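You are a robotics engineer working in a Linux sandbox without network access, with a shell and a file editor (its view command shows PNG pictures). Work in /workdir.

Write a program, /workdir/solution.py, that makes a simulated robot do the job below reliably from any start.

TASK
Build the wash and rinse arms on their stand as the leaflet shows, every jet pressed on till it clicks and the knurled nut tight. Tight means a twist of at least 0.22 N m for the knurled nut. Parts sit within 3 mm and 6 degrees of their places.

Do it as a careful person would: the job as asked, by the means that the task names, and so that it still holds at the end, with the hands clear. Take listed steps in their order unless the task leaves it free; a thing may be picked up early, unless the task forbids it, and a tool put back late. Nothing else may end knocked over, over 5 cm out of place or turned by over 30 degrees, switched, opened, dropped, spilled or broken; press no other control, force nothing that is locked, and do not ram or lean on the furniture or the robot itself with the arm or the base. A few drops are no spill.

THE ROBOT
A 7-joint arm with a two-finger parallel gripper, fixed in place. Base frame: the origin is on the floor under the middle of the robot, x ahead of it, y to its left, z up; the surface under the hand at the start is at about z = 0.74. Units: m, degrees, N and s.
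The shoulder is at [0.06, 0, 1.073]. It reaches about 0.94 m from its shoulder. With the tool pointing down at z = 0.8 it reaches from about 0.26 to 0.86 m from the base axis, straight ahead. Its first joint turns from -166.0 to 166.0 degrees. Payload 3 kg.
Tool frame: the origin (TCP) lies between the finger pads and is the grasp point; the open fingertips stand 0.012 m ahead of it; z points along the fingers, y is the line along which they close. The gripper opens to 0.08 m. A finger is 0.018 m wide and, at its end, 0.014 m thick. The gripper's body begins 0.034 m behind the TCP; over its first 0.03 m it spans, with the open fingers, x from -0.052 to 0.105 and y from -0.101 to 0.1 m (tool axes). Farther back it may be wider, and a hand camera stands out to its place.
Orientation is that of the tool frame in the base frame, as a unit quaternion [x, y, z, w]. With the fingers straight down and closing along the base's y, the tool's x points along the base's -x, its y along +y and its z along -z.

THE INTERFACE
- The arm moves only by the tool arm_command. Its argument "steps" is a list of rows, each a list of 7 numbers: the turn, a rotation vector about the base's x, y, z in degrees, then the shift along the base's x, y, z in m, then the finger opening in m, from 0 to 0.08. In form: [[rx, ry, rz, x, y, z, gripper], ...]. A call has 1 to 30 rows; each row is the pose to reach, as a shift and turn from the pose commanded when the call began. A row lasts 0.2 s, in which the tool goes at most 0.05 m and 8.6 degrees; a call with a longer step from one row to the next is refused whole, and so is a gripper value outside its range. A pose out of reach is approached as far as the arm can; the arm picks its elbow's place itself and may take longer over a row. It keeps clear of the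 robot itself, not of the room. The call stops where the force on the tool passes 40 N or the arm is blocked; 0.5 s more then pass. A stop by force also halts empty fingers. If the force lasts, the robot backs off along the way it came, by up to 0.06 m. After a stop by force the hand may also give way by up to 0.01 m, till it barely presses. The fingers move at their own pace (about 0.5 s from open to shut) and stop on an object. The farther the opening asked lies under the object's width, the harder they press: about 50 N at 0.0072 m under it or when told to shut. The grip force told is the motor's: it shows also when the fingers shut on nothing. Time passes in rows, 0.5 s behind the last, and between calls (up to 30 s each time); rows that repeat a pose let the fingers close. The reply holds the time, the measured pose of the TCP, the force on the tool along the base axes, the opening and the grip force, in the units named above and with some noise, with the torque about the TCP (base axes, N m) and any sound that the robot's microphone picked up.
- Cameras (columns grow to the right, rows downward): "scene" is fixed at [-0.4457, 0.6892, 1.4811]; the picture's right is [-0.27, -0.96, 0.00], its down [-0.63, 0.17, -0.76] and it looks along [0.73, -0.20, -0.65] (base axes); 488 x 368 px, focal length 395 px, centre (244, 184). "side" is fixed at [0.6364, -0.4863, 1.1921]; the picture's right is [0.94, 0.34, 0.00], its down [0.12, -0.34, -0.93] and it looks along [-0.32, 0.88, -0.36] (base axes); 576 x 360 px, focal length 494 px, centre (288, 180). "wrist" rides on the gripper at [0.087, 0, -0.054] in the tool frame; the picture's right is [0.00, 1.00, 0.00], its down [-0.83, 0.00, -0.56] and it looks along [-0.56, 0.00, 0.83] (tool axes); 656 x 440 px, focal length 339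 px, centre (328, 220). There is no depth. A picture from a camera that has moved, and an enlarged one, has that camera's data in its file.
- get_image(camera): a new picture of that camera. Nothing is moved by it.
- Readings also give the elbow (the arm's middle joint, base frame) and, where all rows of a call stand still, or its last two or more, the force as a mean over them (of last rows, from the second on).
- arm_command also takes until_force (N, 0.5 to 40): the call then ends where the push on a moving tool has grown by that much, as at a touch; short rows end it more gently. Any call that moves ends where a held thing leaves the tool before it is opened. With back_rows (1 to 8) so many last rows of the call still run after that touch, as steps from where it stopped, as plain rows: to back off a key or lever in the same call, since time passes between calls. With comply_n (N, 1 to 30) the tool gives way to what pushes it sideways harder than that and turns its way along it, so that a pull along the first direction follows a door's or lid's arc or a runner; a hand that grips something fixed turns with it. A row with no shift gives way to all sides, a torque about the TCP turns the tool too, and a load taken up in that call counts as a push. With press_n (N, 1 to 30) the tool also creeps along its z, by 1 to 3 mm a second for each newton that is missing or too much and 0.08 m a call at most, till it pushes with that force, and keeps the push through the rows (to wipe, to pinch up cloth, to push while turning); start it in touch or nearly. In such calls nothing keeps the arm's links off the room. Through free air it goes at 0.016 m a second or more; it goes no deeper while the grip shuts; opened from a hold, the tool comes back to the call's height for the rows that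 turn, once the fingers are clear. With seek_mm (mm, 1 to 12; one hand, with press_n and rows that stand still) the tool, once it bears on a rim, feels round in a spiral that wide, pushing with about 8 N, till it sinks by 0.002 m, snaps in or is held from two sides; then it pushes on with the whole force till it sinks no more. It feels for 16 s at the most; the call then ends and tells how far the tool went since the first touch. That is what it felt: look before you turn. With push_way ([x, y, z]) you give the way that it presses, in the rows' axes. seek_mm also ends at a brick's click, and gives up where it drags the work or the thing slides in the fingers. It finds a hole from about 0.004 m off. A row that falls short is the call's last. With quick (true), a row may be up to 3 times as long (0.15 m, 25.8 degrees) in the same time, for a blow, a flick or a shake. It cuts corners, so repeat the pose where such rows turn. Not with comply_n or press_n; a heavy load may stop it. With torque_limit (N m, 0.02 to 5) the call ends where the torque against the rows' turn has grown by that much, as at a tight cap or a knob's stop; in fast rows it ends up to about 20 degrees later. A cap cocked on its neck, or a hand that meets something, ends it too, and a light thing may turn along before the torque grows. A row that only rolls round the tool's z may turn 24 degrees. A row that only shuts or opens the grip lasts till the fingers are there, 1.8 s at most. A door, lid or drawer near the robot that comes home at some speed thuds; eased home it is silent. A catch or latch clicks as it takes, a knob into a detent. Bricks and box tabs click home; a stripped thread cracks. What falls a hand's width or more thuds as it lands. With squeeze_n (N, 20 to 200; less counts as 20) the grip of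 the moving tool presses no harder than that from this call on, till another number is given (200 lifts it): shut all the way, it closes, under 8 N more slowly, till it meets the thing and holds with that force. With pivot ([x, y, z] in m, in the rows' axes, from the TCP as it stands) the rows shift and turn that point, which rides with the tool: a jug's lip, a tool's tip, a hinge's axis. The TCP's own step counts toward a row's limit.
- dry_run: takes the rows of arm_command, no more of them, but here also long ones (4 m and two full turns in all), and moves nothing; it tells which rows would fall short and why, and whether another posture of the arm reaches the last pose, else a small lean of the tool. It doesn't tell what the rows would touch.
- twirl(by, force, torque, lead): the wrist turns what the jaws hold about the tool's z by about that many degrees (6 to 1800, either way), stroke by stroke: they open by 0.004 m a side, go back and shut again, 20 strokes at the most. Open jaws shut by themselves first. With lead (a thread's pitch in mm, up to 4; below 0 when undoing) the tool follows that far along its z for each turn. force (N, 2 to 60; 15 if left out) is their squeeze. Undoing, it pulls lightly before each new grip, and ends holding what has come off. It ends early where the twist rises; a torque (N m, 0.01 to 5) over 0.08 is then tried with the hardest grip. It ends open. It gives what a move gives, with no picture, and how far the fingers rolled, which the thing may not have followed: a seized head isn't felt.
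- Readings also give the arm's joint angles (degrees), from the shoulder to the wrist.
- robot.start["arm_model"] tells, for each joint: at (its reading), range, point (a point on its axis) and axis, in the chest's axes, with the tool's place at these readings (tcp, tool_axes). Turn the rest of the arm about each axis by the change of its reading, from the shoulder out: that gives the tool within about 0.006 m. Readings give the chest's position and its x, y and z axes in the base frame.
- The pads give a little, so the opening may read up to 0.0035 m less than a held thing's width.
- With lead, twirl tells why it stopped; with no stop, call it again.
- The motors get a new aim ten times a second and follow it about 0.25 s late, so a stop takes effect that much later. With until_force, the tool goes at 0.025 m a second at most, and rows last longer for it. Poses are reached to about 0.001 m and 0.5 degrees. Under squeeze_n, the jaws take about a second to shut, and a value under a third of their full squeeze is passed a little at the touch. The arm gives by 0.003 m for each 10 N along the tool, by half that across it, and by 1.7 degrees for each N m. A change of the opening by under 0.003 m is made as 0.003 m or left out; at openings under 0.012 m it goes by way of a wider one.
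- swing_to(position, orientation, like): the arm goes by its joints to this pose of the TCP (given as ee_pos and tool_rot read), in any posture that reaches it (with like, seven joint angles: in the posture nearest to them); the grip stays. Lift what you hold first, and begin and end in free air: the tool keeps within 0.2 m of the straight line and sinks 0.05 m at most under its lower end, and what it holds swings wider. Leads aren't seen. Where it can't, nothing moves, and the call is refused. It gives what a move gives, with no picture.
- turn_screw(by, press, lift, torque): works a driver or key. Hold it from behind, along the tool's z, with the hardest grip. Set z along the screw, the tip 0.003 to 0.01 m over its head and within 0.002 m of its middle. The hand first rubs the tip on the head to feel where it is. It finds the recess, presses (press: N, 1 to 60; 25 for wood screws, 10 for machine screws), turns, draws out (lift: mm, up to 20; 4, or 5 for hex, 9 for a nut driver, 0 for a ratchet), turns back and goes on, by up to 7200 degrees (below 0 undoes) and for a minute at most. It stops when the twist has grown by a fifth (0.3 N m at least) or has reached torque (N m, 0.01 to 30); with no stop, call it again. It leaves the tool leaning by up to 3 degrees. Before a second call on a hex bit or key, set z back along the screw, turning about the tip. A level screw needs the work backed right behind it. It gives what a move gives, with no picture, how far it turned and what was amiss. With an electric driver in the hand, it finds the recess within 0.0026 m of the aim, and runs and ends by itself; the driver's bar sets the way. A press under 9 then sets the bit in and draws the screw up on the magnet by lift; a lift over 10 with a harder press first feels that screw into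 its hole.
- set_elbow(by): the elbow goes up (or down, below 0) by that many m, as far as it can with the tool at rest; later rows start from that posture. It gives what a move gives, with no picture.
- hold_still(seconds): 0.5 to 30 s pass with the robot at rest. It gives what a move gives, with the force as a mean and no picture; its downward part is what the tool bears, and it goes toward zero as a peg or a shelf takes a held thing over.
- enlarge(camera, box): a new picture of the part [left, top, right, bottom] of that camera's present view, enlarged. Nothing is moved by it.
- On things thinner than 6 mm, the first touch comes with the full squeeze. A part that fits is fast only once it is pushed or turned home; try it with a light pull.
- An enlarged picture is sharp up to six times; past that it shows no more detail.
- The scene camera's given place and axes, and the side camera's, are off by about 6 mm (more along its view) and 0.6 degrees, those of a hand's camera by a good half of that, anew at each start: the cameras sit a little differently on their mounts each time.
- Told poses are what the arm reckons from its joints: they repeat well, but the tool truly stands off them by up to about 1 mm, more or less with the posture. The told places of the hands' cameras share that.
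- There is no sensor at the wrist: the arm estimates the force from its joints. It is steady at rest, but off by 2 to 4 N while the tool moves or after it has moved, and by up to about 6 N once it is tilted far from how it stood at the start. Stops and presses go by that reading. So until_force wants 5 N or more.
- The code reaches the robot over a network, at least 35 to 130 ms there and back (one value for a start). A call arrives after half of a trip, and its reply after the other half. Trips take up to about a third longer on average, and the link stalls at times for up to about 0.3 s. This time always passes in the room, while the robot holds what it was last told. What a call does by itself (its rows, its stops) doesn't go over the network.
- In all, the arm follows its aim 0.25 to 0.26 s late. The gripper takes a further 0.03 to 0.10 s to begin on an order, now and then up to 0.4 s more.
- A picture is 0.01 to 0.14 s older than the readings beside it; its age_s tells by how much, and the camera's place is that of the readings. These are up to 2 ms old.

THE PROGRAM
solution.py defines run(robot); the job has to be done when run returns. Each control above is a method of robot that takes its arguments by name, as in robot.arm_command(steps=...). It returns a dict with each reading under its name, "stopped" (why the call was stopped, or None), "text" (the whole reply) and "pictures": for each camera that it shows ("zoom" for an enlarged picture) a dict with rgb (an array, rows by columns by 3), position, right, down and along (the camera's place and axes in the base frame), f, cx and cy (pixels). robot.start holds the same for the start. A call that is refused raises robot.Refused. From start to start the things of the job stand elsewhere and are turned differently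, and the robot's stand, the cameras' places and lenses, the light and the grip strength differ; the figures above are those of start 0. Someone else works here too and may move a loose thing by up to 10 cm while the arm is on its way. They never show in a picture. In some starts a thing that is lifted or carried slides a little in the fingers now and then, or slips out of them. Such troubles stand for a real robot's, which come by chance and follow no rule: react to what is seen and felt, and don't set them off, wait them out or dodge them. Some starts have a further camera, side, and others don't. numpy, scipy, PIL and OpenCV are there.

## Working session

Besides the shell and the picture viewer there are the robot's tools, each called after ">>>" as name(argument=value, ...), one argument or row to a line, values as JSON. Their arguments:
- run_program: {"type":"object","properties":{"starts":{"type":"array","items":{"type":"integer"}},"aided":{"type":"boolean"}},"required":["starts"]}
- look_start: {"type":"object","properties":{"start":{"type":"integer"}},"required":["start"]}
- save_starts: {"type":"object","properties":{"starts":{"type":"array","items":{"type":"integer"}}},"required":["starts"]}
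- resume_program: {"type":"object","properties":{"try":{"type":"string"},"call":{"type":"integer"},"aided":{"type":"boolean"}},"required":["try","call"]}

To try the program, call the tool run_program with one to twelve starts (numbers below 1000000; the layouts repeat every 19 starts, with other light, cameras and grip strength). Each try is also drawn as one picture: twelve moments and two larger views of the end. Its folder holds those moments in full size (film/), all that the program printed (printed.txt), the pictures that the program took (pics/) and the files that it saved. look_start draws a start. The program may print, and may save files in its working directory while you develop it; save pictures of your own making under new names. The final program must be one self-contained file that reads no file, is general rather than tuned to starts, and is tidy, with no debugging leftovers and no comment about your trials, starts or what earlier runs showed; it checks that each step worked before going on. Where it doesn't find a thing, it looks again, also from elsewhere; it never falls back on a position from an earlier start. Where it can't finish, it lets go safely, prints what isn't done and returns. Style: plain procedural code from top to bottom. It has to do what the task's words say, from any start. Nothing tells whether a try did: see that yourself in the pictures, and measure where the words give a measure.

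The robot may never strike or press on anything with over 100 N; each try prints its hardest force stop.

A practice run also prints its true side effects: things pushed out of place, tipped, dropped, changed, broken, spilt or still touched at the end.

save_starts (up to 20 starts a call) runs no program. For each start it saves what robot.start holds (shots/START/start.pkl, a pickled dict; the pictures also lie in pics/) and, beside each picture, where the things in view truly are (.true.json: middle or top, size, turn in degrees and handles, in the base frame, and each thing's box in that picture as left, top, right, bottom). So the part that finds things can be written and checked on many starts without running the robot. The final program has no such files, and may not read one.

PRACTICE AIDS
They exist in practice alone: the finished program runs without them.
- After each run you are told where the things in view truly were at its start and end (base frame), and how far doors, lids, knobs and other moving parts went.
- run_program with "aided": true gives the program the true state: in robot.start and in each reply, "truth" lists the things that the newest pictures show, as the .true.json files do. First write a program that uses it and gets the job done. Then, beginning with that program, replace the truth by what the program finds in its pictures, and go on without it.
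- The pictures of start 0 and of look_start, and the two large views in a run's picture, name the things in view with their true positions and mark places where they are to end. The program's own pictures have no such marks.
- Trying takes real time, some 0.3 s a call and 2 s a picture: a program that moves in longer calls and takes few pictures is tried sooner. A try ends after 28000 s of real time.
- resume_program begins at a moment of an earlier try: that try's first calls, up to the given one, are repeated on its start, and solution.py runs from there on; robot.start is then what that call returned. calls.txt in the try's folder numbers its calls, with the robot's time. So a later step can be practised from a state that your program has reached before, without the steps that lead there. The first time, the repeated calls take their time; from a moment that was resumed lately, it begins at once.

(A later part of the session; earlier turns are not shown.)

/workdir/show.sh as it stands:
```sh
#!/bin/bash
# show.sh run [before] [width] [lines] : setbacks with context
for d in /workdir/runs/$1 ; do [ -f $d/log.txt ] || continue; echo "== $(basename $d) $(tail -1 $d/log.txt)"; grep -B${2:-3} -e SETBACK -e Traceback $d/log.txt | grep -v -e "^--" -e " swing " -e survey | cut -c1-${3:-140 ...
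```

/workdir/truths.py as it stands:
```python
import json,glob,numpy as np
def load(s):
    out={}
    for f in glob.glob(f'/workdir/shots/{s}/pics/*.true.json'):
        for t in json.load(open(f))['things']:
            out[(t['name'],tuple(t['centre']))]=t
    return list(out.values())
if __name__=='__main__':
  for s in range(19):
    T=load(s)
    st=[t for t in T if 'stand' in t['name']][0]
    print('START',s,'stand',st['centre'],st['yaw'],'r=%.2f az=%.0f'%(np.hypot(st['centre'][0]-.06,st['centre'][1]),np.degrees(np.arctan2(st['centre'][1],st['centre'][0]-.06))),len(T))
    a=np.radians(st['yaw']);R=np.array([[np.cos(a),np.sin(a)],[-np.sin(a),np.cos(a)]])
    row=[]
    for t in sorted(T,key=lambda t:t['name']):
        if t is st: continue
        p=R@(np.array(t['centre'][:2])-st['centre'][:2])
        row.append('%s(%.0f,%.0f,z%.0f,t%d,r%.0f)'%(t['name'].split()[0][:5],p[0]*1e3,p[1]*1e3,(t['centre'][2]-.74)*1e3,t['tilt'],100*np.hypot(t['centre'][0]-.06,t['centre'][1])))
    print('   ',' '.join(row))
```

>>> run_program(
  starts=[10,13,15,19,21,23,24,25],
)

```text
start 10: the program ran to its end; ended at 1473 s after 993 calls; force stops 0; side effects: none; picture: runs/029_start10/film.png
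truly, at the start (base frame, m): spray arm stand middle [0.464, 0.48, 0.792], turned -48.0 degrees; thrust washer middle [0.402, 0.72, 0.758], turned -46.0 degrees; long wash arm middle [0.228, 0.721, 0.76], turned 44.0 degrees; spacer bush middle [0.665, 0.381, 0.759], turned -44.0 degrees; short rinse arm middle [0.719, 0.237, 0.758], turned 48.0 degrees; thrust washer middle [0.714, 0.412, 0.758], turned -42.0 degrees; black wash jet middle [0.153, 0.717, 0.749], turned -137.0 degrees; black wash jet middle [0.198, 0.552, 0.757], turned 125.0 degrees; black wash jet middle [0.246, 0.59, 0.757], turned 179.0 degrees; black wash jet middle [0.306, 0.595, 0.757], turned -150.0 degrees; black wash jet middle [0.321, 0.662, 0.757], turned -123.0 degrees; black wash jet middle [0.192, 0.76, 0.749], turned -128.0 degrees; red drive jet middle [0.236, 0.808, 0.749], turned -180.0 degrees; red drive jet middle [0.372, 0.785, 0.757], turned 128.0 degrees; blue rinse jet middle [0.603, 0.127, 0.756], turned 101.0 degrees; blue rinse jet middle [0.562, 0.156, 0.756], turned -23.0 degrees
truly, at the end (base frame, m): spray arm stand middle [0.464, 0.48, 0.792], turned -48.0 degrees; thrust washer middle [0.464, 0.481, 0.772], turned -115.0 degrees; long wash arm middle [0.463, 0.481, 0.787], turned 132.0 degrees; spacer bush middle [0.464, 0.481, 0.802], turned -58.0 degrees; short rinse arm middle [0.463, 0.48, 0.823], turned 42.0 degrees; thrust washer middle [0.464, 0.48, 0.828], turned -83.0 degrees; black wash jet middle [0.387, 0.564, 0.801], turned 64.0 degrees; black wash jet middle [0.41, 0.54, 0.801], turned -27.0 degrees; black wash jet middle [0.54, 0.398, 0.801], turned 179.0 degrees; black wash jet middle [0.495, 0.446, 0.801], turned -147.0 degrees; black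 wash jet middle [0.517, 0.422, 0.801], turned -111.0 degrees; black wash jet middle [0.432, 0.516, 0.801], turned 77.0 degrees; red drive jet middle [0.364, 0.59, 0.801], turned 46.0 degrees; red drive jet middle [0.563, 0.372, 0.801], turned 169.0 degrees; blue rinse jet middle [0.422, 0.443, 0.835], turned 53.0 degrees; blue rinse jet middle [0.541, 0.55, 0.835], turned 89.0 degrees
Step 6: the black jet has been moved
All parts are on, and the nut is tight.

start 13: the program ran to its end; ended at 1398 s after 945 calls; force stops 0; side effects: none; picture: runs/029_start13/film.png
truly, at the start (base frame, m): spray arm stand middle [0.354, 0.406, 0.792], turned -40.0 degrees; thrust washer middle [0.297, 0.693, 0.758], turned -45.0 degrees; long wash arm middle [0.122, 0.691, 0.76], turned 45.0 degrees; spacer bush middle [0.577, 0.463, 0.751], turned 141.0 degrees; short rinse arm middle [0.576, 0.115, 0.758], turned 16.0 degrees; thrust washer middle [0.622, 0.368, 0.758], turned -45.0 degrees; black wash jet middle [0.108, 0.556, 0.757], turned 28.0 degrees; black wash jet middle [0.191, 0.539, 0.757], turned 172.0 degrees; black wash jet middle [0.185, 0.66, 0.757], turned -142.0 degrees; black wash jet middle [0.105, 0.602, 0.757], turned -37.0 degrees; black wash jet middle [0.264, 0.614, 0.757], turned 142.0 degrees; black wash jet middle [0.104, 0.49, 0.757], turned -104.0 degrees; red drive jet middle [0.079, 0.794, 0.749], turned -40.0 degrees; red drive jet middle [0.237, 0.726, 0.757], turned 70.0 degrees; blue rinse jet middle [0.488, 0.227, 0.756], turned 145.0 degrees; blue rinse jet middle [0.528, 0.314, 0.756], turned 78.0 degrees
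truly, at the end (base frame, m): spray arm stand middle [0.354, 0.406, 0.792], turned -40.0 degrees; thrust washer middle [0.354, 0.405, 0.828], turned -113.0 degrees; long wash arm middle [0.353, 0.406, 0.787], turned -40.0 degrees; spacer bush middle [0.354, 0.406, 0.802], turned 96.0 degrees; short rinse arm middle [0.353, 0.405, 0.823], turned 50.0 degrees; thrust washer middle [0.353, 0.406, 0.772], turned -79.0 degrees; black wash jet middle [0.317, 0.436, 0.801], turned -128.0 degrees; black wash jet middle [0.389, 0.376, 0.801], turned 169.0 degrees; black wash jet middle [0.292, 0.457, 0.801], turned 61.0 degrees; black wash jet middle [0.266, 0.478, 0.801], turned 165.0 degrees; black wash jet middle [0.415, 0.355, 0.801], turned 154.0 degrees; black wash jet middle [0.44, 0.334, 0.801], turned -108.0 degrees; red drive jet middle [0.239, 0.5, 0.801], turned 161.0 degrees; red drive jet middle [0.467, 0.312, 0.801], turned 68.0 degrees; blue rinse jet middle [0.42, 0.486, 0.835], turned -67.0 degrees; blue rinse jet middle [0.286, 0.324, 0.835], turned 52.0 degrees
All parts are on, and the nut is tight.

start 15: the program ran to its end; ended at 1779 s after 1181 calls; force stops 0; side effects: none; picture: runs/029_start15/film.png
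truly, at the start (base frame, m): spray arm stand middle [0.426, 0.535, 0.792], turned -46.0 degrees; thrust washer middle [0.332, 0.799, 0.758], turned -45.0 degrees; long wash arm middle [0.158, 0.797, 0.76], turned 45.0 degrees; spacer bush middle [0.736, 0.498, 0.751], turned 86.0 degrees; short rinse arm middle [0.582, 0.288, 0.758], turned 48.0 degrees; thrust washer middle [0.658, 0.474, 0.758], turned -45.0 degrees; black wash jet middle [0.268, 0.691, 0.757], turned 153.0 degrees; black wash jet middle [0.205, 0.701, 0.757], turned -136.0 degrees; black wash jet middle [0.245, 0.638, 0.749], turned -78.0 degrees; black wash jet middle [0.169, 0.565, 0.749], turned 151.0 degrees; black wash jet middle [0.215, 0.75, 0.757], turned -58.0 degrees; black wash jet middle [0.148, 0.7, 0.757], turned -169.0 degrees; red drive jet middle [0.269, 0.819, 0.757], turned 137.0 degrees; red drive jet middle [0.276, 0.743, 0.757], turned -45.0 degrees; blue rinse jet middle [0.771, 0.275, 0.748], turned -137.0 degrees; blue rinse jet middle [0.438, 0.296, 0.756], turned -43.0 degrees
truly, at the end (base frame, m): spray arm stand middle [0.426, 0.535, 0.792], turned -46.0 degrees; thrust washer middle [0.426, 0.535, 0.828], turned -88.0 degrees; long wash arm middle [0.425, 0.535, 0.787], turned -46.0 degrees; spacer bush middle [0.426, 0.535, 0.802], turned 56.0 degrees; short rinse arm middle [0.425, 0.534, 0.823], turned 45.0 degrees; thrust washer middle [0.426, 0.536, 0.772], turned -84.0 degrees; black wash jet middle [0.505, 0.454, 0.801], turned 149.0 degrees; black wash jet middle [0.393, 0.569, 0.801], turned 81.0 degrees; black wash jet middle [0.458, 0.502, 0.801], turned -81.0 degrees; black wash jet middle [0.481, 0.478, 0.801], turned 152.0 degrees; black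 wash jet middle [0.369, 0.592, 0.801], turned 153.0 degrees; black wash jet middle [0.346, 0.616, 0.801], turned 62.0 degrees; red drive jet middle [0.322, 0.641, 0.801], turned 48.0 degrees; red drive jet middle [0.529, 0.429, 0.801], turned -27.0 degrees; blue rinse jet middle [0.351, 0.461, 0.835], turned 157.0 degrees; blue rinse jet middle [0.386, 0.496, 0.835], turned -16.0 degrees
Step 2: the place for the long arm isn't seen clearly
Step 4: the black jet has been moved
Step 14: the part left the fingers
All parts are on, and the nut is tight.

start 19: the program ran to its end; ended at 1765 s after 1140 calls; force stops 0; side effects: none; picture: runs/029_start19/film.png
truly, at the start (base frame, m): spray arm stand middle [0.333, 0.476, 0.792], turned -48.0 degrees; thrust washer middle [0.262, 0.728, 0.758], turned -45.0 degrees; long wash arm middle [0.066, 0.726, 0.76], turned -133.0 degrees; spacer bush middle [0.518, 0.387, 0.759], turned -73.0 degrees; short rinse arm middle [0.685, 0.263, 0.758], turned -160.0 degrees; thrust washer middle [0.587, 0.403, 0.758], turned -45.0 degrees; black wash jet middle [0.054, 0.628, 0.757], turned -33.0 degrees; black wash jet middle [0.049, 0.537, 0.757], turned 19.0 degrees; black wash jet middle [-0.011, 0.569, 0.749], turned -14.0 degrees; black wash jet middle [0.112, 0.57, 0.757], turned 57.0 degrees; black wash jet middle [0.175, 0.548, 0.749], turned -75.0 degrees; black wash jet middle [0.219, 0.611, 0.749], turned 45.0 degrees; red drive jet middle [0.223, 0.776, 0.757], turned -160.0 degrees; red drive jet middle [0.152, 0.715, 0.757], turned 7.0 degrees; blue rinse jet middle [0.469, 0.33, 0.756], turned 45.0 degrees; blue rinse jet middle [0.48, 0.367, 0.748], turned 22.0 degrees
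truly, at the end (base frame, m): spray arm stand middle [0.333, 0.476, 0.792], turned -48.0 degrees; thrust washer middle [0.333, 0.475, 0.772], turned -107.0 degrees; long wash arm middle [0.334, 0.475, 0.787], turned 132.0 degrees; spacer bush middle [0.333, 0.476, 0.802], turned -74.0 degrees; short rinse arm middle [0.333, 0.475, 0.823], turned -138.0 degrees; thrust washer middle [0.333, 0.476, 0.828], turned 99.0 degrees; black wash jet middle [0.28, 0.535, 0.801], turned 163.0 degrees; black wash jet middle [0.302, 0.51, 0.801], turned -151.0 degrees; black wash jet middle [0.258, 0.559, 0.801], turned 111.0 degrees; black wash jet middle [0.387, 0.416, 0.801], turned 31.0 degrees; black wash jet middle [0.365, 0.44, 0.801], turned 128.0 degrees; black wash jet middle [0.41, 0.391, 0.801], turned 120.0 degrees; red drive jet middle [0.234, 0.585, 0.801], turned 40.0 degrees; red drive jet middle [0.433, 0.366, 0.801], turned -11.0 degrees; blue rinse jet middle [0.41, 0.546, 0.835], turned -126.0 degrees; blue rinse jet middle [0.373, 0.512, 0.835], turned 19.0 degrees
Step 4: the black jet has been moved
Step 16: the blue jet doesn't go on
All parts are on, and the nut is tight.

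start 21: the program ran to its end; ended at 1527 s after 1017 calls; force stops 0; side effects: none; picture: runs/029_start21/film.png
truly, at the start (base frame, m): spray arm stand middle [0.348, 0.416, 0.792], turned -41.0 degrees; thrust washer middle [0.262, 0.658, 0.758], turned -45.0 degrees; long wash arm middle [0.087, 0.655, 0.76], turned 45.0 degrees; spacer bush middle [0.562, 0.25, 0.759], turned 146.0 degrees; short rinse arm middle [0.58, 0.162, 0.758], turned 47.0 degrees; thrust washer middle [0.576, 0.337, 0.758], turned -43.0 degrees; black wash jet middle [0.125, 0.541, 0.757], turned 55.0 degrees; black wash jet middle [0.083, 0.584, 0.757], turned -29.0 degrees; black wash jet middle [0.189, 0.511, 0.749], turned 41.0 degrees; black wash jet middle [-0.01, 0.659, 0.749], turned 171.0 degrees; black wash jet middle [0.007, 0.48, 0.749], turned 69.0 degrees; black wash jet middle [0.154, 0.625, 0.757], turned -162.0 degrees; red drive jet middle [0.3, 0.755, 0.749], turned -161.0 degrees; red drive jet middle [0.217, 0.711, 0.757], turned 65.0 degrees; blue rinse jet middle [0.579, 0.055, 0.748], turned 60.0 degrees; blue rinse jet middle [0.385, 0.177, 0.756], turned 42.0 degrees
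truly, at the end (base frame, m): spray arm stand middle [0.347, 0.416, 0.792], turned -41.0 degrees; thrust washer middle [0.347, 0.416, 0.772], turned -130.0 degrees; long wash arm middle [0.347, 0.416, 0.787], turned 139.0 degrees; spacer bush middle [0.348, 0.416, 0.802], turned 113.0 degrees; short rinse arm middle [0.347, 0.415, 0.823], turned 49.0 degrees; thrust washer middle [0.348, 0.416, 0.828], turned -79.0 degrees; black wash jet middle [0.407, 0.363, 0.801], turned 39.0 degrees; black wash jet middle [0.312, 0.447, 0.801], turned 147.0 degrees; black wash jet middle [0.382, 0.384, 0.801], turned -164.0 degrees; black wash jet middle [0.262, 0.49, 0.801], turned -5.0 degrees; black wash jet middle [0.287, 0.468, 0.801], turned -165.0 degrees; black wash jet middle [0.432, 0.341, 0.801], turned -172.0 degrees; red drive jet middle [0.236, 0.513, 0.801], turned 53.0 degrees; red drive jet middle [0.458, 0.318, 0.801], turned 65.0 degrees; blue rinse jet middle [0.278, 0.336, 0.835], turned 110.0 degrees; blue rinse jet middle [0.383, 0.457, 0.835], turned -171.0 degrees
Step 1: the black jet has been moved
All parts are on, and the nut is tight.

start 23: the program ran to its end; ended at 1459 s after 961 calls; force stops 0; side effects: none; picture: runs/029_start23/film.png
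truly, at the start (base frame, m): spray arm stand middle [0.249, 0.548, 0.792], turned 0.0 degrees; thrust washer middle [-0.013, 0.636, 0.758], turned 4.0 degrees; long wash arm middle [-0.126, 0.503, 0.76], turned 94.0 degrees; spacer bush middle [0.429, 0.669, 0.755], turned 10.0 degrees; short rinse arm middle [0.628, 0.534, 0.758], turned -179.0 degrees; thrust washer middle [0.48, 0.65, 0.758], turned 0.0 degrees; black wash jet middle [-0.025, 0.428, 0.757], turned 7.0 degrees; black wash jet middle [0.01, 0.353, 0.757], turned 133.0 degrees; black wash jet middle [0.066, 0.356, 0.749], turned -87.0 degrees; black wash jet middle [-0.077, 0.474, 0.757], turned -61.0 degrees; black wash jet middle [0.035, 0.48, 0.757], turned 30.0 degrees; black wash jet middle [-0.021, 0.533, 0.757], turned -47.0 degrees; red drive jet middle [-0.016, 0.771, 0.749], turned 8.0 degrees; red drive jet middle [0.024, 0.742, 0.749], turned -77.0 degrees; blue rinse jet middle [0.66, 0.6, 0.748], turned -21.0 degrees; blue rinse jet middle [0.453, 0.377, 0.756], turned 149.0 degrees
truly, at the end (base frame, m): spray arm stand middle [0.249, 0.548, 0.792], turned 0.0 degrees; thrust washer middle [0.249, 0.549, 0.828], turned -83.0 degrees; long wash arm middle [0.248, 0.548, 0.787], turned 0.0 degrees; spacer bush middle [0.249, 0.548, 0.802], turned -57.0 degrees; short rinse arm middle [0.249, 0.547, 0.823], turned 90.0 degrees; thrust washer middle [0.249, 0.549, 0.772], turned -37.0 degrees; black wash jet middle [0.201, 0.549, 0.801], turned -152.0 degrees; black wash jet middle [0.168, 0.549, 0.801], turned -17.0 degrees; black wash jet middle [0.328, 0.548, 0.801], turned 1.0 degrees; black wash jet middle [0.135, 0.549, 0.801], turned 133.0 degrees; black wash jet middle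 [0.295, 0.548, 0.801], turned 47.0 degrees; black wash jet middle [0.361, 0.547, 0.801], turned -30.0 degrees; red drive jet middle [0.1, 0.549, 0.801], turned -145.0 degrees; red drive jet middle [0.396, 0.547, 0.801], turned -60.0 degrees; blue rinse jet middle [0.248, 0.442, 0.835], turned -7.0 degrees; blue rinse jet middle [0.249, 0.652, 0.835], turned -45.0 degrees
All parts are on, and the nut is tight.

start 24: the program ran to its end; ended at 1626 s after 1085 calls; force stops 1, the hardest at 40 N; side effects: none; picture: runs/029_start24/film.png
truly, at the start (base frame, m): spray arm stand middle [0.389, 0.434, 0.792], turned -46.0 degrees; thrust washer middle [0.297, 0.693, 0.758], turned -45.0 degrees; long wash arm middle [0.078, 0.685, 0.76], turned -153.0 degrees; spacer bush middle [0.694, 0.359, 0.759], turned -27.0 degrees; short rinse arm middle [0.672, 0.211, 0.758], turned 29.0 degrees; thrust washer middle [0.622, 0.368, 0.758], turned -45.0 degrees; black wash jet middle [0.18, 0.578, 0.757], turned 34.0 degrees; black wash jet middle [0.301, 0.599, 0.749], turned 152.0 degrees; black wash jet middle [0.125, 0.571, 0.757], turned 101.0 degrees; black wash jet middle [0.156, 0.445, 0.749], turned -75.0 degrees; black wash jet middle [0.113, 0.513, 0.757], turned 67.0 degrees; black wash jet middle [0.227, 0.571, 0.757], turned 140.0 degrees; red drive jet middle [0.326, 0.806, 0.749], turned -61.0 degrees; red drive jet middle [0.26, 0.73, 0.757], turned 103.0 degrees; blue rinse jet middle [0.477, 0.265, 0.756], turned -177.0 degrees; blue rinse jet middle [0.538, 0.132, 0.756], turned 131.0 degrees
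truly, at the end (base frame, m): spray arm stand middle [0.389, 0.434, 0.792], turned -46.0 degrees; thrust washer middle [0.389, 0.434, 0.772], turned -125.0 degrees; long wash arm middle [0.389, 0.434, 0.787], turned 134.0 degrees; spacer bush middle [0.389, 0.434, 0.802], turned -58.0 degrees; short rinse arm middle [0.389, 0.433, 0.823], turned 44.0 degrees; thrust washer middle [0.389, 0.434, 0.828], turned -81.0 degrees; black wash jet middle [0.356, 0.468, 0.801], turned -131.0 degrees; black wash jet middle [0.422, 0.401, 0.801], turned -135.0 degrees; black wash jet middle [0.31, 0.515, 0.801], turned -58.0 degrees; black wash jet middle [0.468, 0.353, 0.801], turned 42.0 degrees; black wash jet middle [0.333, 0.491, 0.801], turned -106.0 degrees; black wash jet middle [0.445, 0.377, 0.801], turned 142.0 degrees; red drive jet middle [0.285, 0.54, 0.801], turned -154.0 degrees; red drive jet middle [0.492, 0.328, 0.801], turned 101.0 degrees; blue rinse jet middle [0.464, 0.507, 0.835], turned 13.0 degrees; blue rinse jet middle [0.349, 0.395, 0.835], turned -129.0 degrees
Step 1: the fingers missed the blue jet
All parts are on, and the nut is tight.

start 25: the program ran to its end; ended at 1254 s after 846 calls; force stops 0; side effects: none; picture: runs/029_start25/film.png
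truly, at the start (base frame, m): spray arm stand middle [0.605, 0.152, 0.792], turned -92.0 degrees; thrust washer middle [0.75, 0.38, 0.758], turned -90.0 degrees; long wash arm middle [0.625, 0.502, 0.76], turned 0.0 degrees; spacer bush middle [0.685, -0.059, 0.759], turned -66.0 degrees; short rinse arm middle [0.609, -0.194, 0.758], turned -4.0 degrees; thrust washer middle [0.742, -0.081, 0.758], turned -94.0 degrees; black wash jet middle [0.714, 0.317, 0.749], turned -179.0 degrees; black wash jet middle [0.605, 0.345, 0.757], turned -151.0 degrees; black wash jet middle [0.428, 0.354, 0.749], turned 113.0 degrees; black wash jet middle [0.619, 0.552, 0.749], turned 135.0 degrees; black wash jet middle [0.53, 0.376, 0.757], turned 73.0 degrees; black wash jet middle [0.506, 0.33, 0.749], turned 106.0 degrees; red drive jet middle [0.682, 0.609, 0.749], turned -6.0 degrees; red drive jet middle [0.84, 0.377, 0.749], turned -5.0 degrees; blue rinse jet middle [0.581, -0.019, 0.749], turned 119.0 degrees; blue rinse jet middle [0.575, -0.123, 0.756], turned -76.0 degrees
truly, at the end (base frame, m): spray arm stand middle [0.605, 0.152, 0.792], turned -92.0 degrees; thrust washer middle [0.75, 0.38, 0.758], turned -90.0 degrees; long wash arm middle [0.605, 0.152, 0.787], turned -91.0 degrees; spacer bush middle [0.685, -0.059, 0.759], turned -66.0 degrees; short rinse arm middle [0.609, -0.194, 0.758], turned -4.0 degrees; black wash jet middle [0.603, 0.072, 0.801], turned 149.0 degrees; black wash jet middle [0.604, 0.105, 0.801], turned -125.0 degrees; black wash jet middle [0.607, 0.232, 0.801], turned -73.0 degrees; black wash jet middle [0.693, 0.719, 0.749], turned 126.0 degrees; black wash jet middle [0.606, 0.199, 0.801], turned -73.0 degrees; black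 wash jet middle [0.602, 0.039, 0.801], turned 100.0 degrees; red drive jet middle [0.682, 0.609, 0.749], turned -6.0 degrees; red drive jet middle [0.84, 0.377, 0.749], turned -5.0 degrees; blue rinse jet middle [0.702, -0.139, 0.757], turned 119.0 degrees; blue rinse jet middle [0.577, -0.124, 0.756], turned -30.0 degrees; blue rinse jet middle [0.493, -0.119, 0.756], turned 23.0 degrees
Step 8: the part left the fingers
Step 8: the fingers can't get at the black jet
Step 8: the fingers can't get at the black jet
Step 8: the fingers can't get at the black jet
Step 8: the fingers can't get at the black jet
Step 8: the fingers can't get at the black jet
Step 8: the fingers can't get at the black jet
Step 8: the fingers can't get at the black jet
Step 8: the fingers can't get at the black jet
Step 8: the fingers can't get at the black jet
Not done: black jet, red jet, red jet, bush, short arm, blue jet, blue jet, blue jet, blue jet, washer, nut
```

```bash
cd /workdir; awk '/STEP 8/{f=1} f' runs/029_start25/log.txt | cut -c1-220 | head -50; grep -h EMPTY runs/029*/log.txt | awk '{k=$4; if($4=="long"||$4=="short"||$4=="black"||$4=="red"||$4=="blue"){s=7;t=$6}else{s=6;t=$5}; m=0; for(i=s+1;i<=NF;i++) if($i>m)m=$i; if(m>M[k])M[k]=m; if($s>F[k])F[k]=$s; if(t=="True")T[k]++; N[k]++} END{for(k in M) print k, "n",N[k],"first",F[k],"later",M[k],"true",T[k]+0}'
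```

```text
464   665 STEP 8 black jet [-113.     0.    17.5]
470   673  match black jet 2 False 0.83+0.24 [-400.2    4.4    9.9] lean 0 
470   673  grasp cost 4 [-86.6   0.1   0.1] [-0.   0.   4.4] open 34 True  7 cpu 0.3
478   683  picked sc 0.88 [ 0.1 -0.2 -0.1  0.   0.  -0. ] w 17.2
479   683    < arm_command  row 4: the held thing left the tool z144.2 [1.7, 1.7, 0.1] 
479   685 SETBACK the part left the fingers
497   713   swing True [-38.   4.  78. 116.  -5.  63.  72.] to [-14.  10.   1. 104.   0.  66.  30.]
503   720 survey sho(347,14|0.57) red(-456,62|0.81) red(-230,226|0.56) blu(276,-20|0.98) blu(272,-104|0.95) blu(226,-96|0.95) blu(288,106|0.92) nut(272,32|0.78) bla(-564,70|0.17) was(-234,142|0.68) bus(208,88|0.54)
503   720 STEP 8 black jet [-113.     0.    17.5]
512   736  seated None d031
519   745  match black jet 2 False 0.77+0.09 [-569.2   72.     8.7] lean 90 
519   745 SETBACK the fingers can't get at the black jet
526   755   swing True [ 17.   1.  28. 116.  -0.  63. -27.] to [ 15. -17.   1. 132.   0.  74.  -0.]
527   755 stand found [604.1 151.3 739.9] 0.57
546   781 survey sho(347,14|0.64) red(-456,60|0.87) red(-230,226|0.30) blu(276,-21|0.94) blu(226,-97|0.94) blu(272,-105|0.93) blu(288,105|0.81) nut(272,31|0.75) bla(-566,72|0.44) was(-232,144|0.63) bus(208,85|0.57)
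546   781 STEP 8 black jet [-113.     0.    17.5]
555   796  seated None d032
562   808  match black jet 2 False 0.74+0.07 [-568.4   71.7    9. ] lean 90 
565   812  match black jet 3 False 0.69+0.07 [-568.7   72.     9. ] lean 90 
565   812 SETBACK the fingers can't get at the black jet
585   842 survey sho(346,14|0.54) red(-456,62|0.85) red(-230,224|0.45) blu(226,-97|0.95) blu(276,-21|0.91) blu(272,-105|0.89) blu(288,105|0.82) nut(272,31|0.74) bla(-566,72|0.52) was(-234,144|0.51) bus(208,87|0.50)
585   842 STEP 8 black jet [-113.     0.    17.5]
594   858  seated None d033
601   870  match black jet 2 False 0.78+0.07 [-569.    71.9    8.9] lean 90 
601   870 SETBACK the fingers can't get at the black jet
622   904 survey sho(347,14|0.53) red(-456,62|0.79) red(-230,226|0.58) blu(276,-20|0.99) blu(272,-104|0.95) blu(226,-96|0.94) blu(288,105|0.90) nut(272,32|0.80) bla(-564,70|0.55) was(-234,142|0.68) bus(208,88|0.54)
622   904 STEP 8 black jet [-113.     0.    17.5]
631   920  seated None d034
638   931  match black jet 2 False 0.70+0.08 [-569.    71.7    8.8] lean 91 
638   931 SETBACK the fingers can't get at the black jet
645   940   swing True [ 23.   1.  22. 116.  -0.  63. -27.] to [ 15. -17.   0. 132.   0.  74.  -0.]
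646   940 stand found [603.8 152.2 739.9] 0.57
665   966 survey sho(347,14|0.64) red(-456,60|0.88) red(-230,226|0.34) blu(226,-97|0.94) blu(276,-21|0.93) blu(272,-105|0.91) blu(288,105|0.84) nut(272,31|0.76) bla(-566,71|0.51) was(-232,144|0.61) bus(208,86|0.58)
665   966 STEP 8 black jet [-113.     0.    17.5]
674   982  seated None d035
681   993  match black jet 2 False 0.55+0.03 [-568.9   71.6    9.7] lean 90 
684   998  match black jet 3 False 0.61+0.07 [-568.7   71.7    9.5] lean 90 
684   998 SETBACK the fingers can't get at the black jet
704  1027 survey sho(346,14|0.55) red(-456,62|0.85) red(-229,224|0.46) blu(226,-96|0.97) blu(276,-20|0.92) blu(272,-104|0.88) blu(288,106|0.83) nut(272,32|0.74) bla(-564,71|0.49) was(-234,144|0.57) bus(208,88|0.47)
704  1027 STEP 8 black jet [-113.     0.    17.5]
713  1042  seated None d036
720  1052  match black jet 2 False 0.78+0.07 [-568.7   71.6    8.8] lean 90 
723  1057  match black jet 3 False 0.76+0.09 [-568.9   71.7    8.7] lean 90 
723  1057 SETBACK the fingers can't get at the black jet
744  1089 survey sho(347,14|0.54) red(-456,62|0.81) red(-230,226|0.58) blu(276,-20|0.96) blu(272,-104|0.95) blu(288,106|0.92) blu(226,-96|0.92) nut(272,32|0.82) bla(-564,70|0.54) was(-234,142|0.63) bus(208,88|0.55)
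744  1089 STEP 8 black jet [-113.     0.    17.5]
753  1106  seated None d037
760  1117  match black jet 2 False 0.68+0.06 [-568.7   71.2    9.3] lean 90 
763  1122  match black jet 3 False 0.70+0.08 [-568.6   71.3    9.3] lean 90 
763  1122 SETBACK the fingers can't get at the black jet
nut n 7 first 0.18 later 0.22 true 0
washer n 13 first 0.69 later 0.61 true 13
red n 7 first 0.24 later 0.21 true 0
bush n 7 first 0.20 later 0.15 true 0
short n 7 first 0.25 later 0.17 true 0
long n 8 first 0.30 later 0.22 true 0
black n 16 first 0.23 later 0.18 true 0
blue n 14 first 0.22 later 0.19 true 0
```

View /workdir/runs/029_start25/film.png

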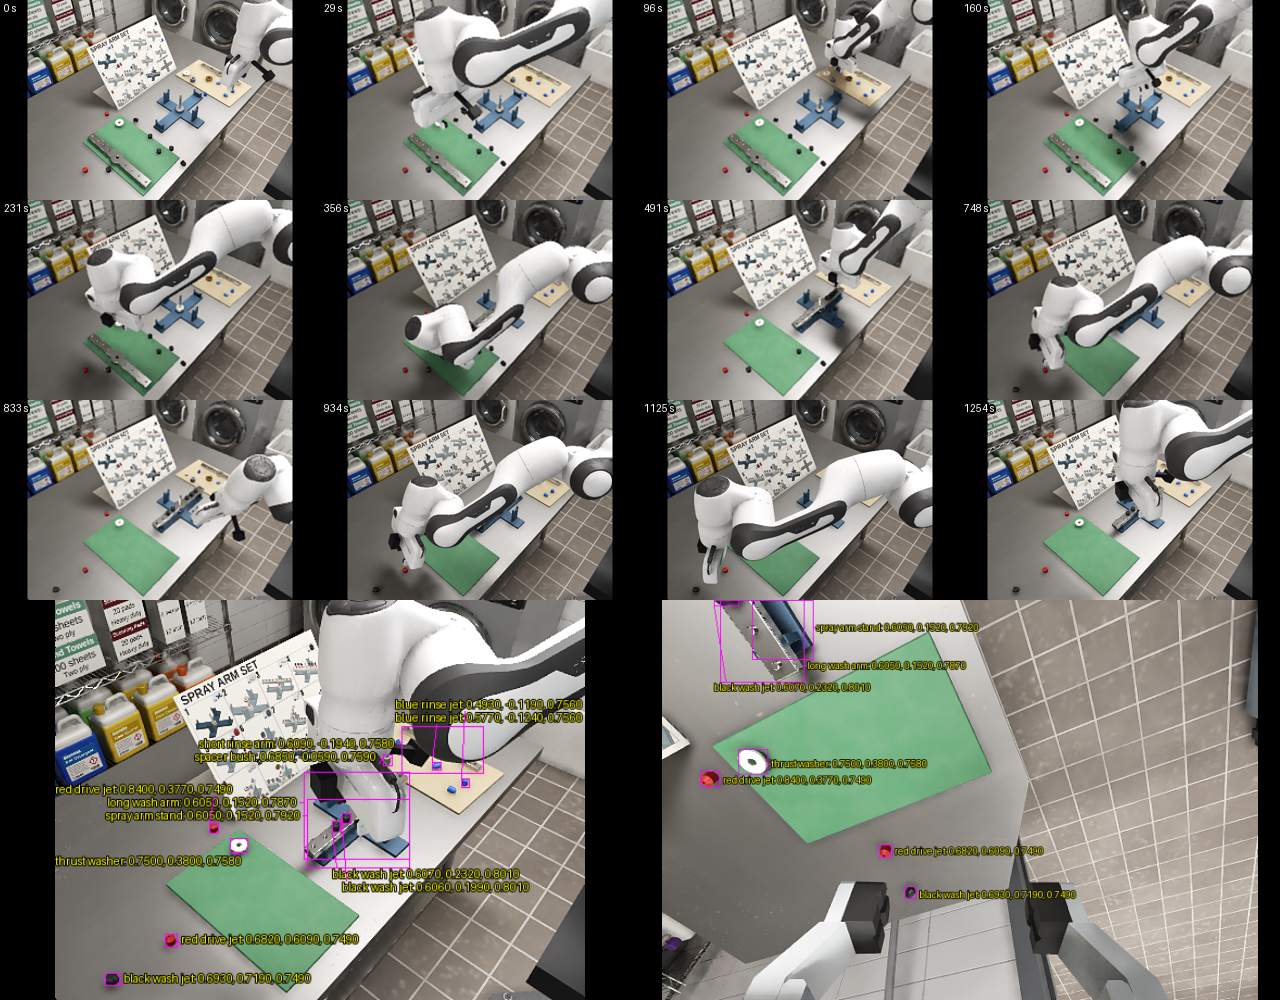

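```bash
cd /workdir; for d in runs/029_start1[0359] runs/029_start2[13]; do grep -B1 "EMPTY washer" $d/log.txt | cut -c1-120; awk '/STEP/{w=($5=="washer")} w&&/seated/' $d/log.txt | cut -c1-120; echo; done; grep -h "EMPTY washer" runs/029*/log.txt | wc -l
```

```text
100   145  seated 0.55 [-0.  -0.  -4.1  1.7 -0.7 -0.1] d002
100   145 EMPTY washer True 0.62 0.55
--
883  1187  seated 0.40 [-0.3 -0.3 -2.7 -1.5  1.8 -0.1] d063
883  1187 EMPTY washer True 0.43 0.40
130   181  seated 0.67 [-0.5 -0.5  0.5  2.4 -2.   0. ] d005
139   195  seated None d006
913  1223  seated 0.69 [-0.3 -0.4 -0.2  3.3 -1.1  0.1] d066
922  1234  seated None d067

114   165  seated 0.61 [-0.2 -0.3 -4.   2.3 -1.6  0.1] d002
114   165 EMPTY washer True 0.68 0.61
--
835  1108  seated 0.37 [-0.3 -0.5 -2.6 -2.2  1.9 -0.1] d062
835  1108 EMPTY washer True 0.42 0.37
144   201  seated 0.55 [-0.3  0.2  0.7  1.9 -1.   0.1] d005
153   215  seated None d006
865  1144  seated 0.65 [-0.1 -0.5 -0.1  3.1 -1.4  0.1] d065
874  1155  seated None d066

 86   127  seated 0.56 [-0.  -0.2 -4.   2.  -0.9 -0. ] d001
 86   127 EMPTY washer True 0.56 0.56
--
1068  1481  seated 0.36 [-0.5 -0.4 -2.2 -2.4 -1.9  0. ] d075
1068  1481 EMPTY washer True 0.31 0.36
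116   166  seated 0.61 [-0.  -0.   0.7  2.3 -0.3 -0. ] d004
125   181  seated None d005
1101  1523  seated 0.69 [ 0.4 -0.4  0.7  3.  -1.1  0.1] d078
1110  1535  seated None d079

107   172  seated 0.61 [-0.1 -0.3 -3.9  2.4 -1.1  0.2] d002
107   172 EMPTY washer True 0.67 0.61
--
1028  1463  seated 0.35 [-0.3 -0.1 -3.  -2.3  1.9  0. ] d071
1028  1463 EMPTY washer True 0.35 0.35
137   210  seated 0.63 [-0.1 -0.6  0.2  2.4 -0.9 -0. ] d005
146   225  seated None d006
1058  1500  seated 0.68 [-0.2  0.2  0.2  3.2 -1.3 -0.1] d074
1067  1512  seated None d075

907  1213  seated 0.42 [-0.2 -0.5 -2.5 -1.9  1.2 -0. ] d063
907  1213 EMPTY washer True 0.45 0.42
154   215  seated 0.65 [-0.4 -0.1  0.2  2.2 -0.6  0. ] d004
163   229  seated None d005
937  1250  seated 0.67 [ 0.3 -0.1  0.1  2.8 -1.1 -0.1] d066
946  1261  seated None d067

 89   126  seated 0.54 [-0.1 -0.1 -4.2  2.8 -0.5 -0. ] d002
 89   126 EMPTY washer True 0.63 0.54
--
851  1168  seated 0.40 [ 0.1 -0.6 -2.3 -2.1  0.  -0.1] d064
851  1168 EMPTY washer True 0.43 0.40
119   163  seated 0.65 [ 0.   0.3  0.3  2.3 -0.9 -0. ] d005
128   178  seated None d006
881  1205  seated 0.67 [ 0.6  0.2  0.5  3.   0.2 -0. ] d067
890  1217  seated None d068

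13
```

```bash
cd /workdir; ./show.sh '029_start1[059]' 5 170 30;  ./show.sh '029_start2[14]' 6 170 20; cat dev/lib.py
```

```text
== 029_start10 993  1473 END cpu 119
305   415  seated None d020
305   415 EMPTY black jet False 0.16 0.13 0.12
305   415 STEP 6 black jet [-47.    0.   17.5]
312   426  match black jet 2 False 0.67+0.21 [-231.2 -148.8   17.8] lean 1 
312   426  grasp cost 4 [-45.8  -0.   -1.1] [ 0.  -0.   4.4] open 34 True  5 cpu 0.2
316   429 SETBACK the black jet has been moved
== 029_start15 1181  1779 END cpu 157
214   278 stand found [425.  534.4 739.2] 0.86
217   283   track True 0.39 2 [ 0.8  0.6  0.6  0.  -0.   0.3]
217   283 SETBACK the place for the long arm isn't seen clearly
330   450  press 1/1 5/2 10/1 15/1 20/1
333   455  seated 0.73 [ 0.   0.3 -0.5 -0.8  1.   0. ] d022
333   455 STEP 4 black jet [80.   0.  17.5]
339   464  match black jet 2 False 0.82+0.23 [-222.1   -5.2   17.3] lean 0 
339   464  grasp cost 3 [-46.3  -0.    0. ] [-0.   0.   4.4] open 34 True  3 cpu 0.2
343   468 SETBACK the black jet has been moved
812  1122  grasp cost 126 [-47.8  49.9   0. ] [-4.4 -0.   7.3] open 32 False  13 cpu 0.5
820  1135  picked sc 0.91 [-0.5 -0.6 -0.  -0.  -0.   0.1] w 14.0
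822  1135  grip 0.92/0.93 [-0.3  0.  -0.2  0.   0.5 -0.1] d059
822  1135  set down [ 235.2 -129.1   24.2] [-27.8 -26.   -0. ] lean 14 cpu 0.1
823  1135    < arm_command thud row 9: the held thing left the tool z136.1 [0.3, -1.0, -0.3] 
823  1138 SETBACK the part left the fingers
== 029_start19 1140  1764 END cpu 142
261   396  press 3/2 9/2 16/1 22/1
264   400  seated 0.74 [ 0.1  0.2 -0.3 -1.2  1.4  0. ] d015
264   400 STEP 4 black jet [80.   0.  17.5]
270   407  match black jet 2 False 0.80+0.25 [-218.4 -100.6   17.3] lean 0 
270   407  grasp cost 4 [-40.9  -0.3  -0.2] [0.  0.  4.4] open 34 True  3 cpu 0.2
274   411 SETBACK the black jet has been moved
922  1321    < arm_command  row 5: touch z108.1 [-0.2, 0.0, 6.9] 
925  1325    < arm_command  row 5: touch z108.1 [1.1, 1.0, 1.2] 
928  1329    < arm_command  row 5: touch z107.1 [-1.4, 0.3, 2.7] 
931  1332    < arm_command  row 3: touch z108.2 [-1.4, -0.2, 1.6] 
934  1336    < arm_command  row 5: touch z108.4 [-0.9, -0.1, 3.5] 
935  1338 SETBACK the blue jet doesn't go on
== 029_start21 1017  1527 END cpu 119
 69    91  grasp cost 216 [-138.3  -19.7  -16. ] [ 7.8 -0.  12.5] open 22 False  15 cpu 0.6
 69    91  grasp cost 216 [-138.3  -19.7  -16. ] [ 7.8 -0.  12.5] open 22 False  0 cpu 0.4
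 75   100  match black jet 2 False 0.79+0.43 [-181.8  -33.8    8.9] lean 90 
 75   100  grasp cost 240 [-49.5  29.6  -0. ] [2.3 0.  9.6] open 34 False  7 cpu 1.6
 75   100  grasp cost 129 [-49.5 -30.4  -0. ] [ 4.9 -0.   9.9] open 34 False  0 cpu 0.4
 75   100  grasp cost 129 [-49.5 -30.4  -0. ] [ 4.9 -0.   9.9] open 34 False  0 cpu 0.4
 79   107 SETBACK the black jet has been moved
== 029_start24 1085  1626 END cpu 123
 49    62  match blue jet 2 False 0.88+0.54 [182.2 -53.7  15.9] lean 90 
 49    62  grasp cost 228 [-89.6 -25.   -0. ] [-2.3  0.   9.7] open 32 False  15 cpu 0.7
 49    62  grasp cost 183 [-89.6  35.   -0. ] [-4.7  0.  13.2] open 32 False  0 cpu 0.6
 49    62  grasp cost 183 [-89.6  35.   -0. ] [-4.7  0.  13.2] open 32 False  0 cpu 0.6
 55    69    < arm_command  row 6: the force on the tool passed its limit at 40 N (the readings ar z30.7 [-0.4, 0.8, 2.2] 
 57    74 SETBACK the fingers missed the blue jet
import glob,pickle,sys,time,json
sys.path.insert(0,'/workdir')
for _f in sorted(glob.glob('/workdir/src/[a-y]*.py')):
    exec(compile(open(_f).read(),_f,'exec'),globals())
import truths
from types import SimpleNamespace
np.set_printoptions(suppress=True,precision=2,linewidth=200)
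STARTS=[0,1,3,4,6,7,8,9,12,14,16,18]
def load_survey(s):
    log=pickle.load(open(f'/workdir/runs/012_start{s}/survey.pkl','rb'))
    job=SimpleNamespace(arm=log['arm'],table=740.0,told_error=np.zeros(6),mount=log['mount'],told_mount=log['mount'])
    return job,log
def flat(groups): return [v for g in groups for v in g]
def draw(view,items,scale=1,others=()):
    im=cv2.resize(view.rgb[:,:,::-1].copy(),None,fx=scale,fy=scale,interpolation=cv2.INTER_CUBIC)
    for k,(m,p) in enumerate(items):
        P,N=outline(m,p,view,4/scale,others)
        for u in project(view,P)*scale:
            cv2.circle(im,(int(u[0]*8-4),int(u[1]*8-4)),5,[(0,255,255),(255,0,255),(0,255,0),(255,255,0)][k%4],-1,cv2.LINE_AA,3)
    return im
def sheet(path,ims,cols):
    h=max(i.shape[0] for i in ims);w=max(i.shape[1] for i in ims)
    g=[]
    for i in ims:
        c=np.zeros((h,w,3),np.uint8);c[:i.shape[0],:i.shape[1]]=i if i.ndim==3 else i[...,None];g.append(c)
    while len(g)%cols: g.append(np.zeros_like(g[0]))
    cv2.imwrite(path,np.vstack([np.hstack(g[k:k+cols]) for k in range(0,len(g),cols)]))
def load_cal(s): return pickle.load(open(f'/workdir/tmp/cal{s}.pkl','rb'))
def start_views(s):
    st=pickle.load(open(f'/workdir/shots/{s}/start.pkl','rb'))
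    return {k:make_view(p) for k,p in st['pictures'].items()}
def tune(build,D,cases,steps,reaches,slack,verbose=True):
    """cases: list of [pose,views]; coordinate search on the mean fit score"""
    D=dict(D)
    def ev(D,keep=False):
        m=build(**D); t=0
        for c in cases:
            f=fit(m,c[0],c[1],reaches,slack); t+=f.score
            if keep: c[0]=f.pose
        return t/len(cases)
    for scale in (1,.5):
        for k,st in steps.items():
            xs=D[k]+st*scale*np.arange(-2,3); ys=np.array([ev({**D,k:x}) for x in xs])
            i=ys.argmax(); D[k]=float(xs[i])
            if 0<i<4: D[k]+=float(st*scale*.5*(ys[i-1]-ys[i+1])/(ys[i-1]-2*ys[i]+ys[i+1]))
            ev(D,True)
            if verbose: print(k,round(D[k],2),ys.round(3))
    return D
MODELS={m.name:m for m in (WASHER,BUSH,NUT,BLACK_JET,RED_JET,BLUE_JET,LONG_ARM,SHORT_ARM)}
def load_close(s,run='013'):
    log=pickle.load(open(f'/workdir/runs/{run}_start{s}/close.pkl','rb'))
    job=Record(**log['job'],built=[],barren=[],loose=[]); job.furniture=list(zip((LEAFLET,MAT,MAT),log['furniture']))
    return job,log
def load_job(run,call):
    M={k:v for k,v in globals().items() if isinstance(v,Record) and hasattr(v,'solids')}
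    def un(o):
        if isinstance(o,dict) and '_model' in o: return M[o['_model']]
        if isinstance(o,dict) and '_rec' in o: return Record(**{a:un(b) for a,b in o['_rec'].items()})
        return type(o)(un(x) for x in o) if type(o) in (list,tuple) else o
    return un(pickle.load(open(f'/workdir/runs/{run}/job{call}.pkl','rb')))
def load_views(job,run,first,last,width=50):
    """wrist views taken by calls first..last, in groups"""
    from PIL import Image
    calls=[l.split() for l in open(f'/workdir/runs/{run}/calls.txt') if l[0].isdigit()]
    nums=[(int(c[0]),c[3]) for c in calls if c[3] in('get_image','enlarge')]
    out=[]
    files=sorted((f for f in glob.glob(f'/workdir/runs/{run}/pics/*.json') if '/000_' not in f),key=lambda f:int(f.split('/')[-1].split('_')[0]))
    for f,(n,kind) in zip(files[::-1][::-1],nums[len(nums)-len(files):]):
        if first<=n<=last:
            if 'scene' in f or 'side' in f: continue
            p=json.load(open(f)); p['rgb']=np.array(Image.open(glob.glob(f[:-4]+'[pj][np]g')[0]).convert('RGB'))
            v=make_view(p); v.width=width; v.call=n; place_view(job,v)
            if kind=='enlarge' and out: out[-1].append(v)
            else: out.append([v])
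    return out
```

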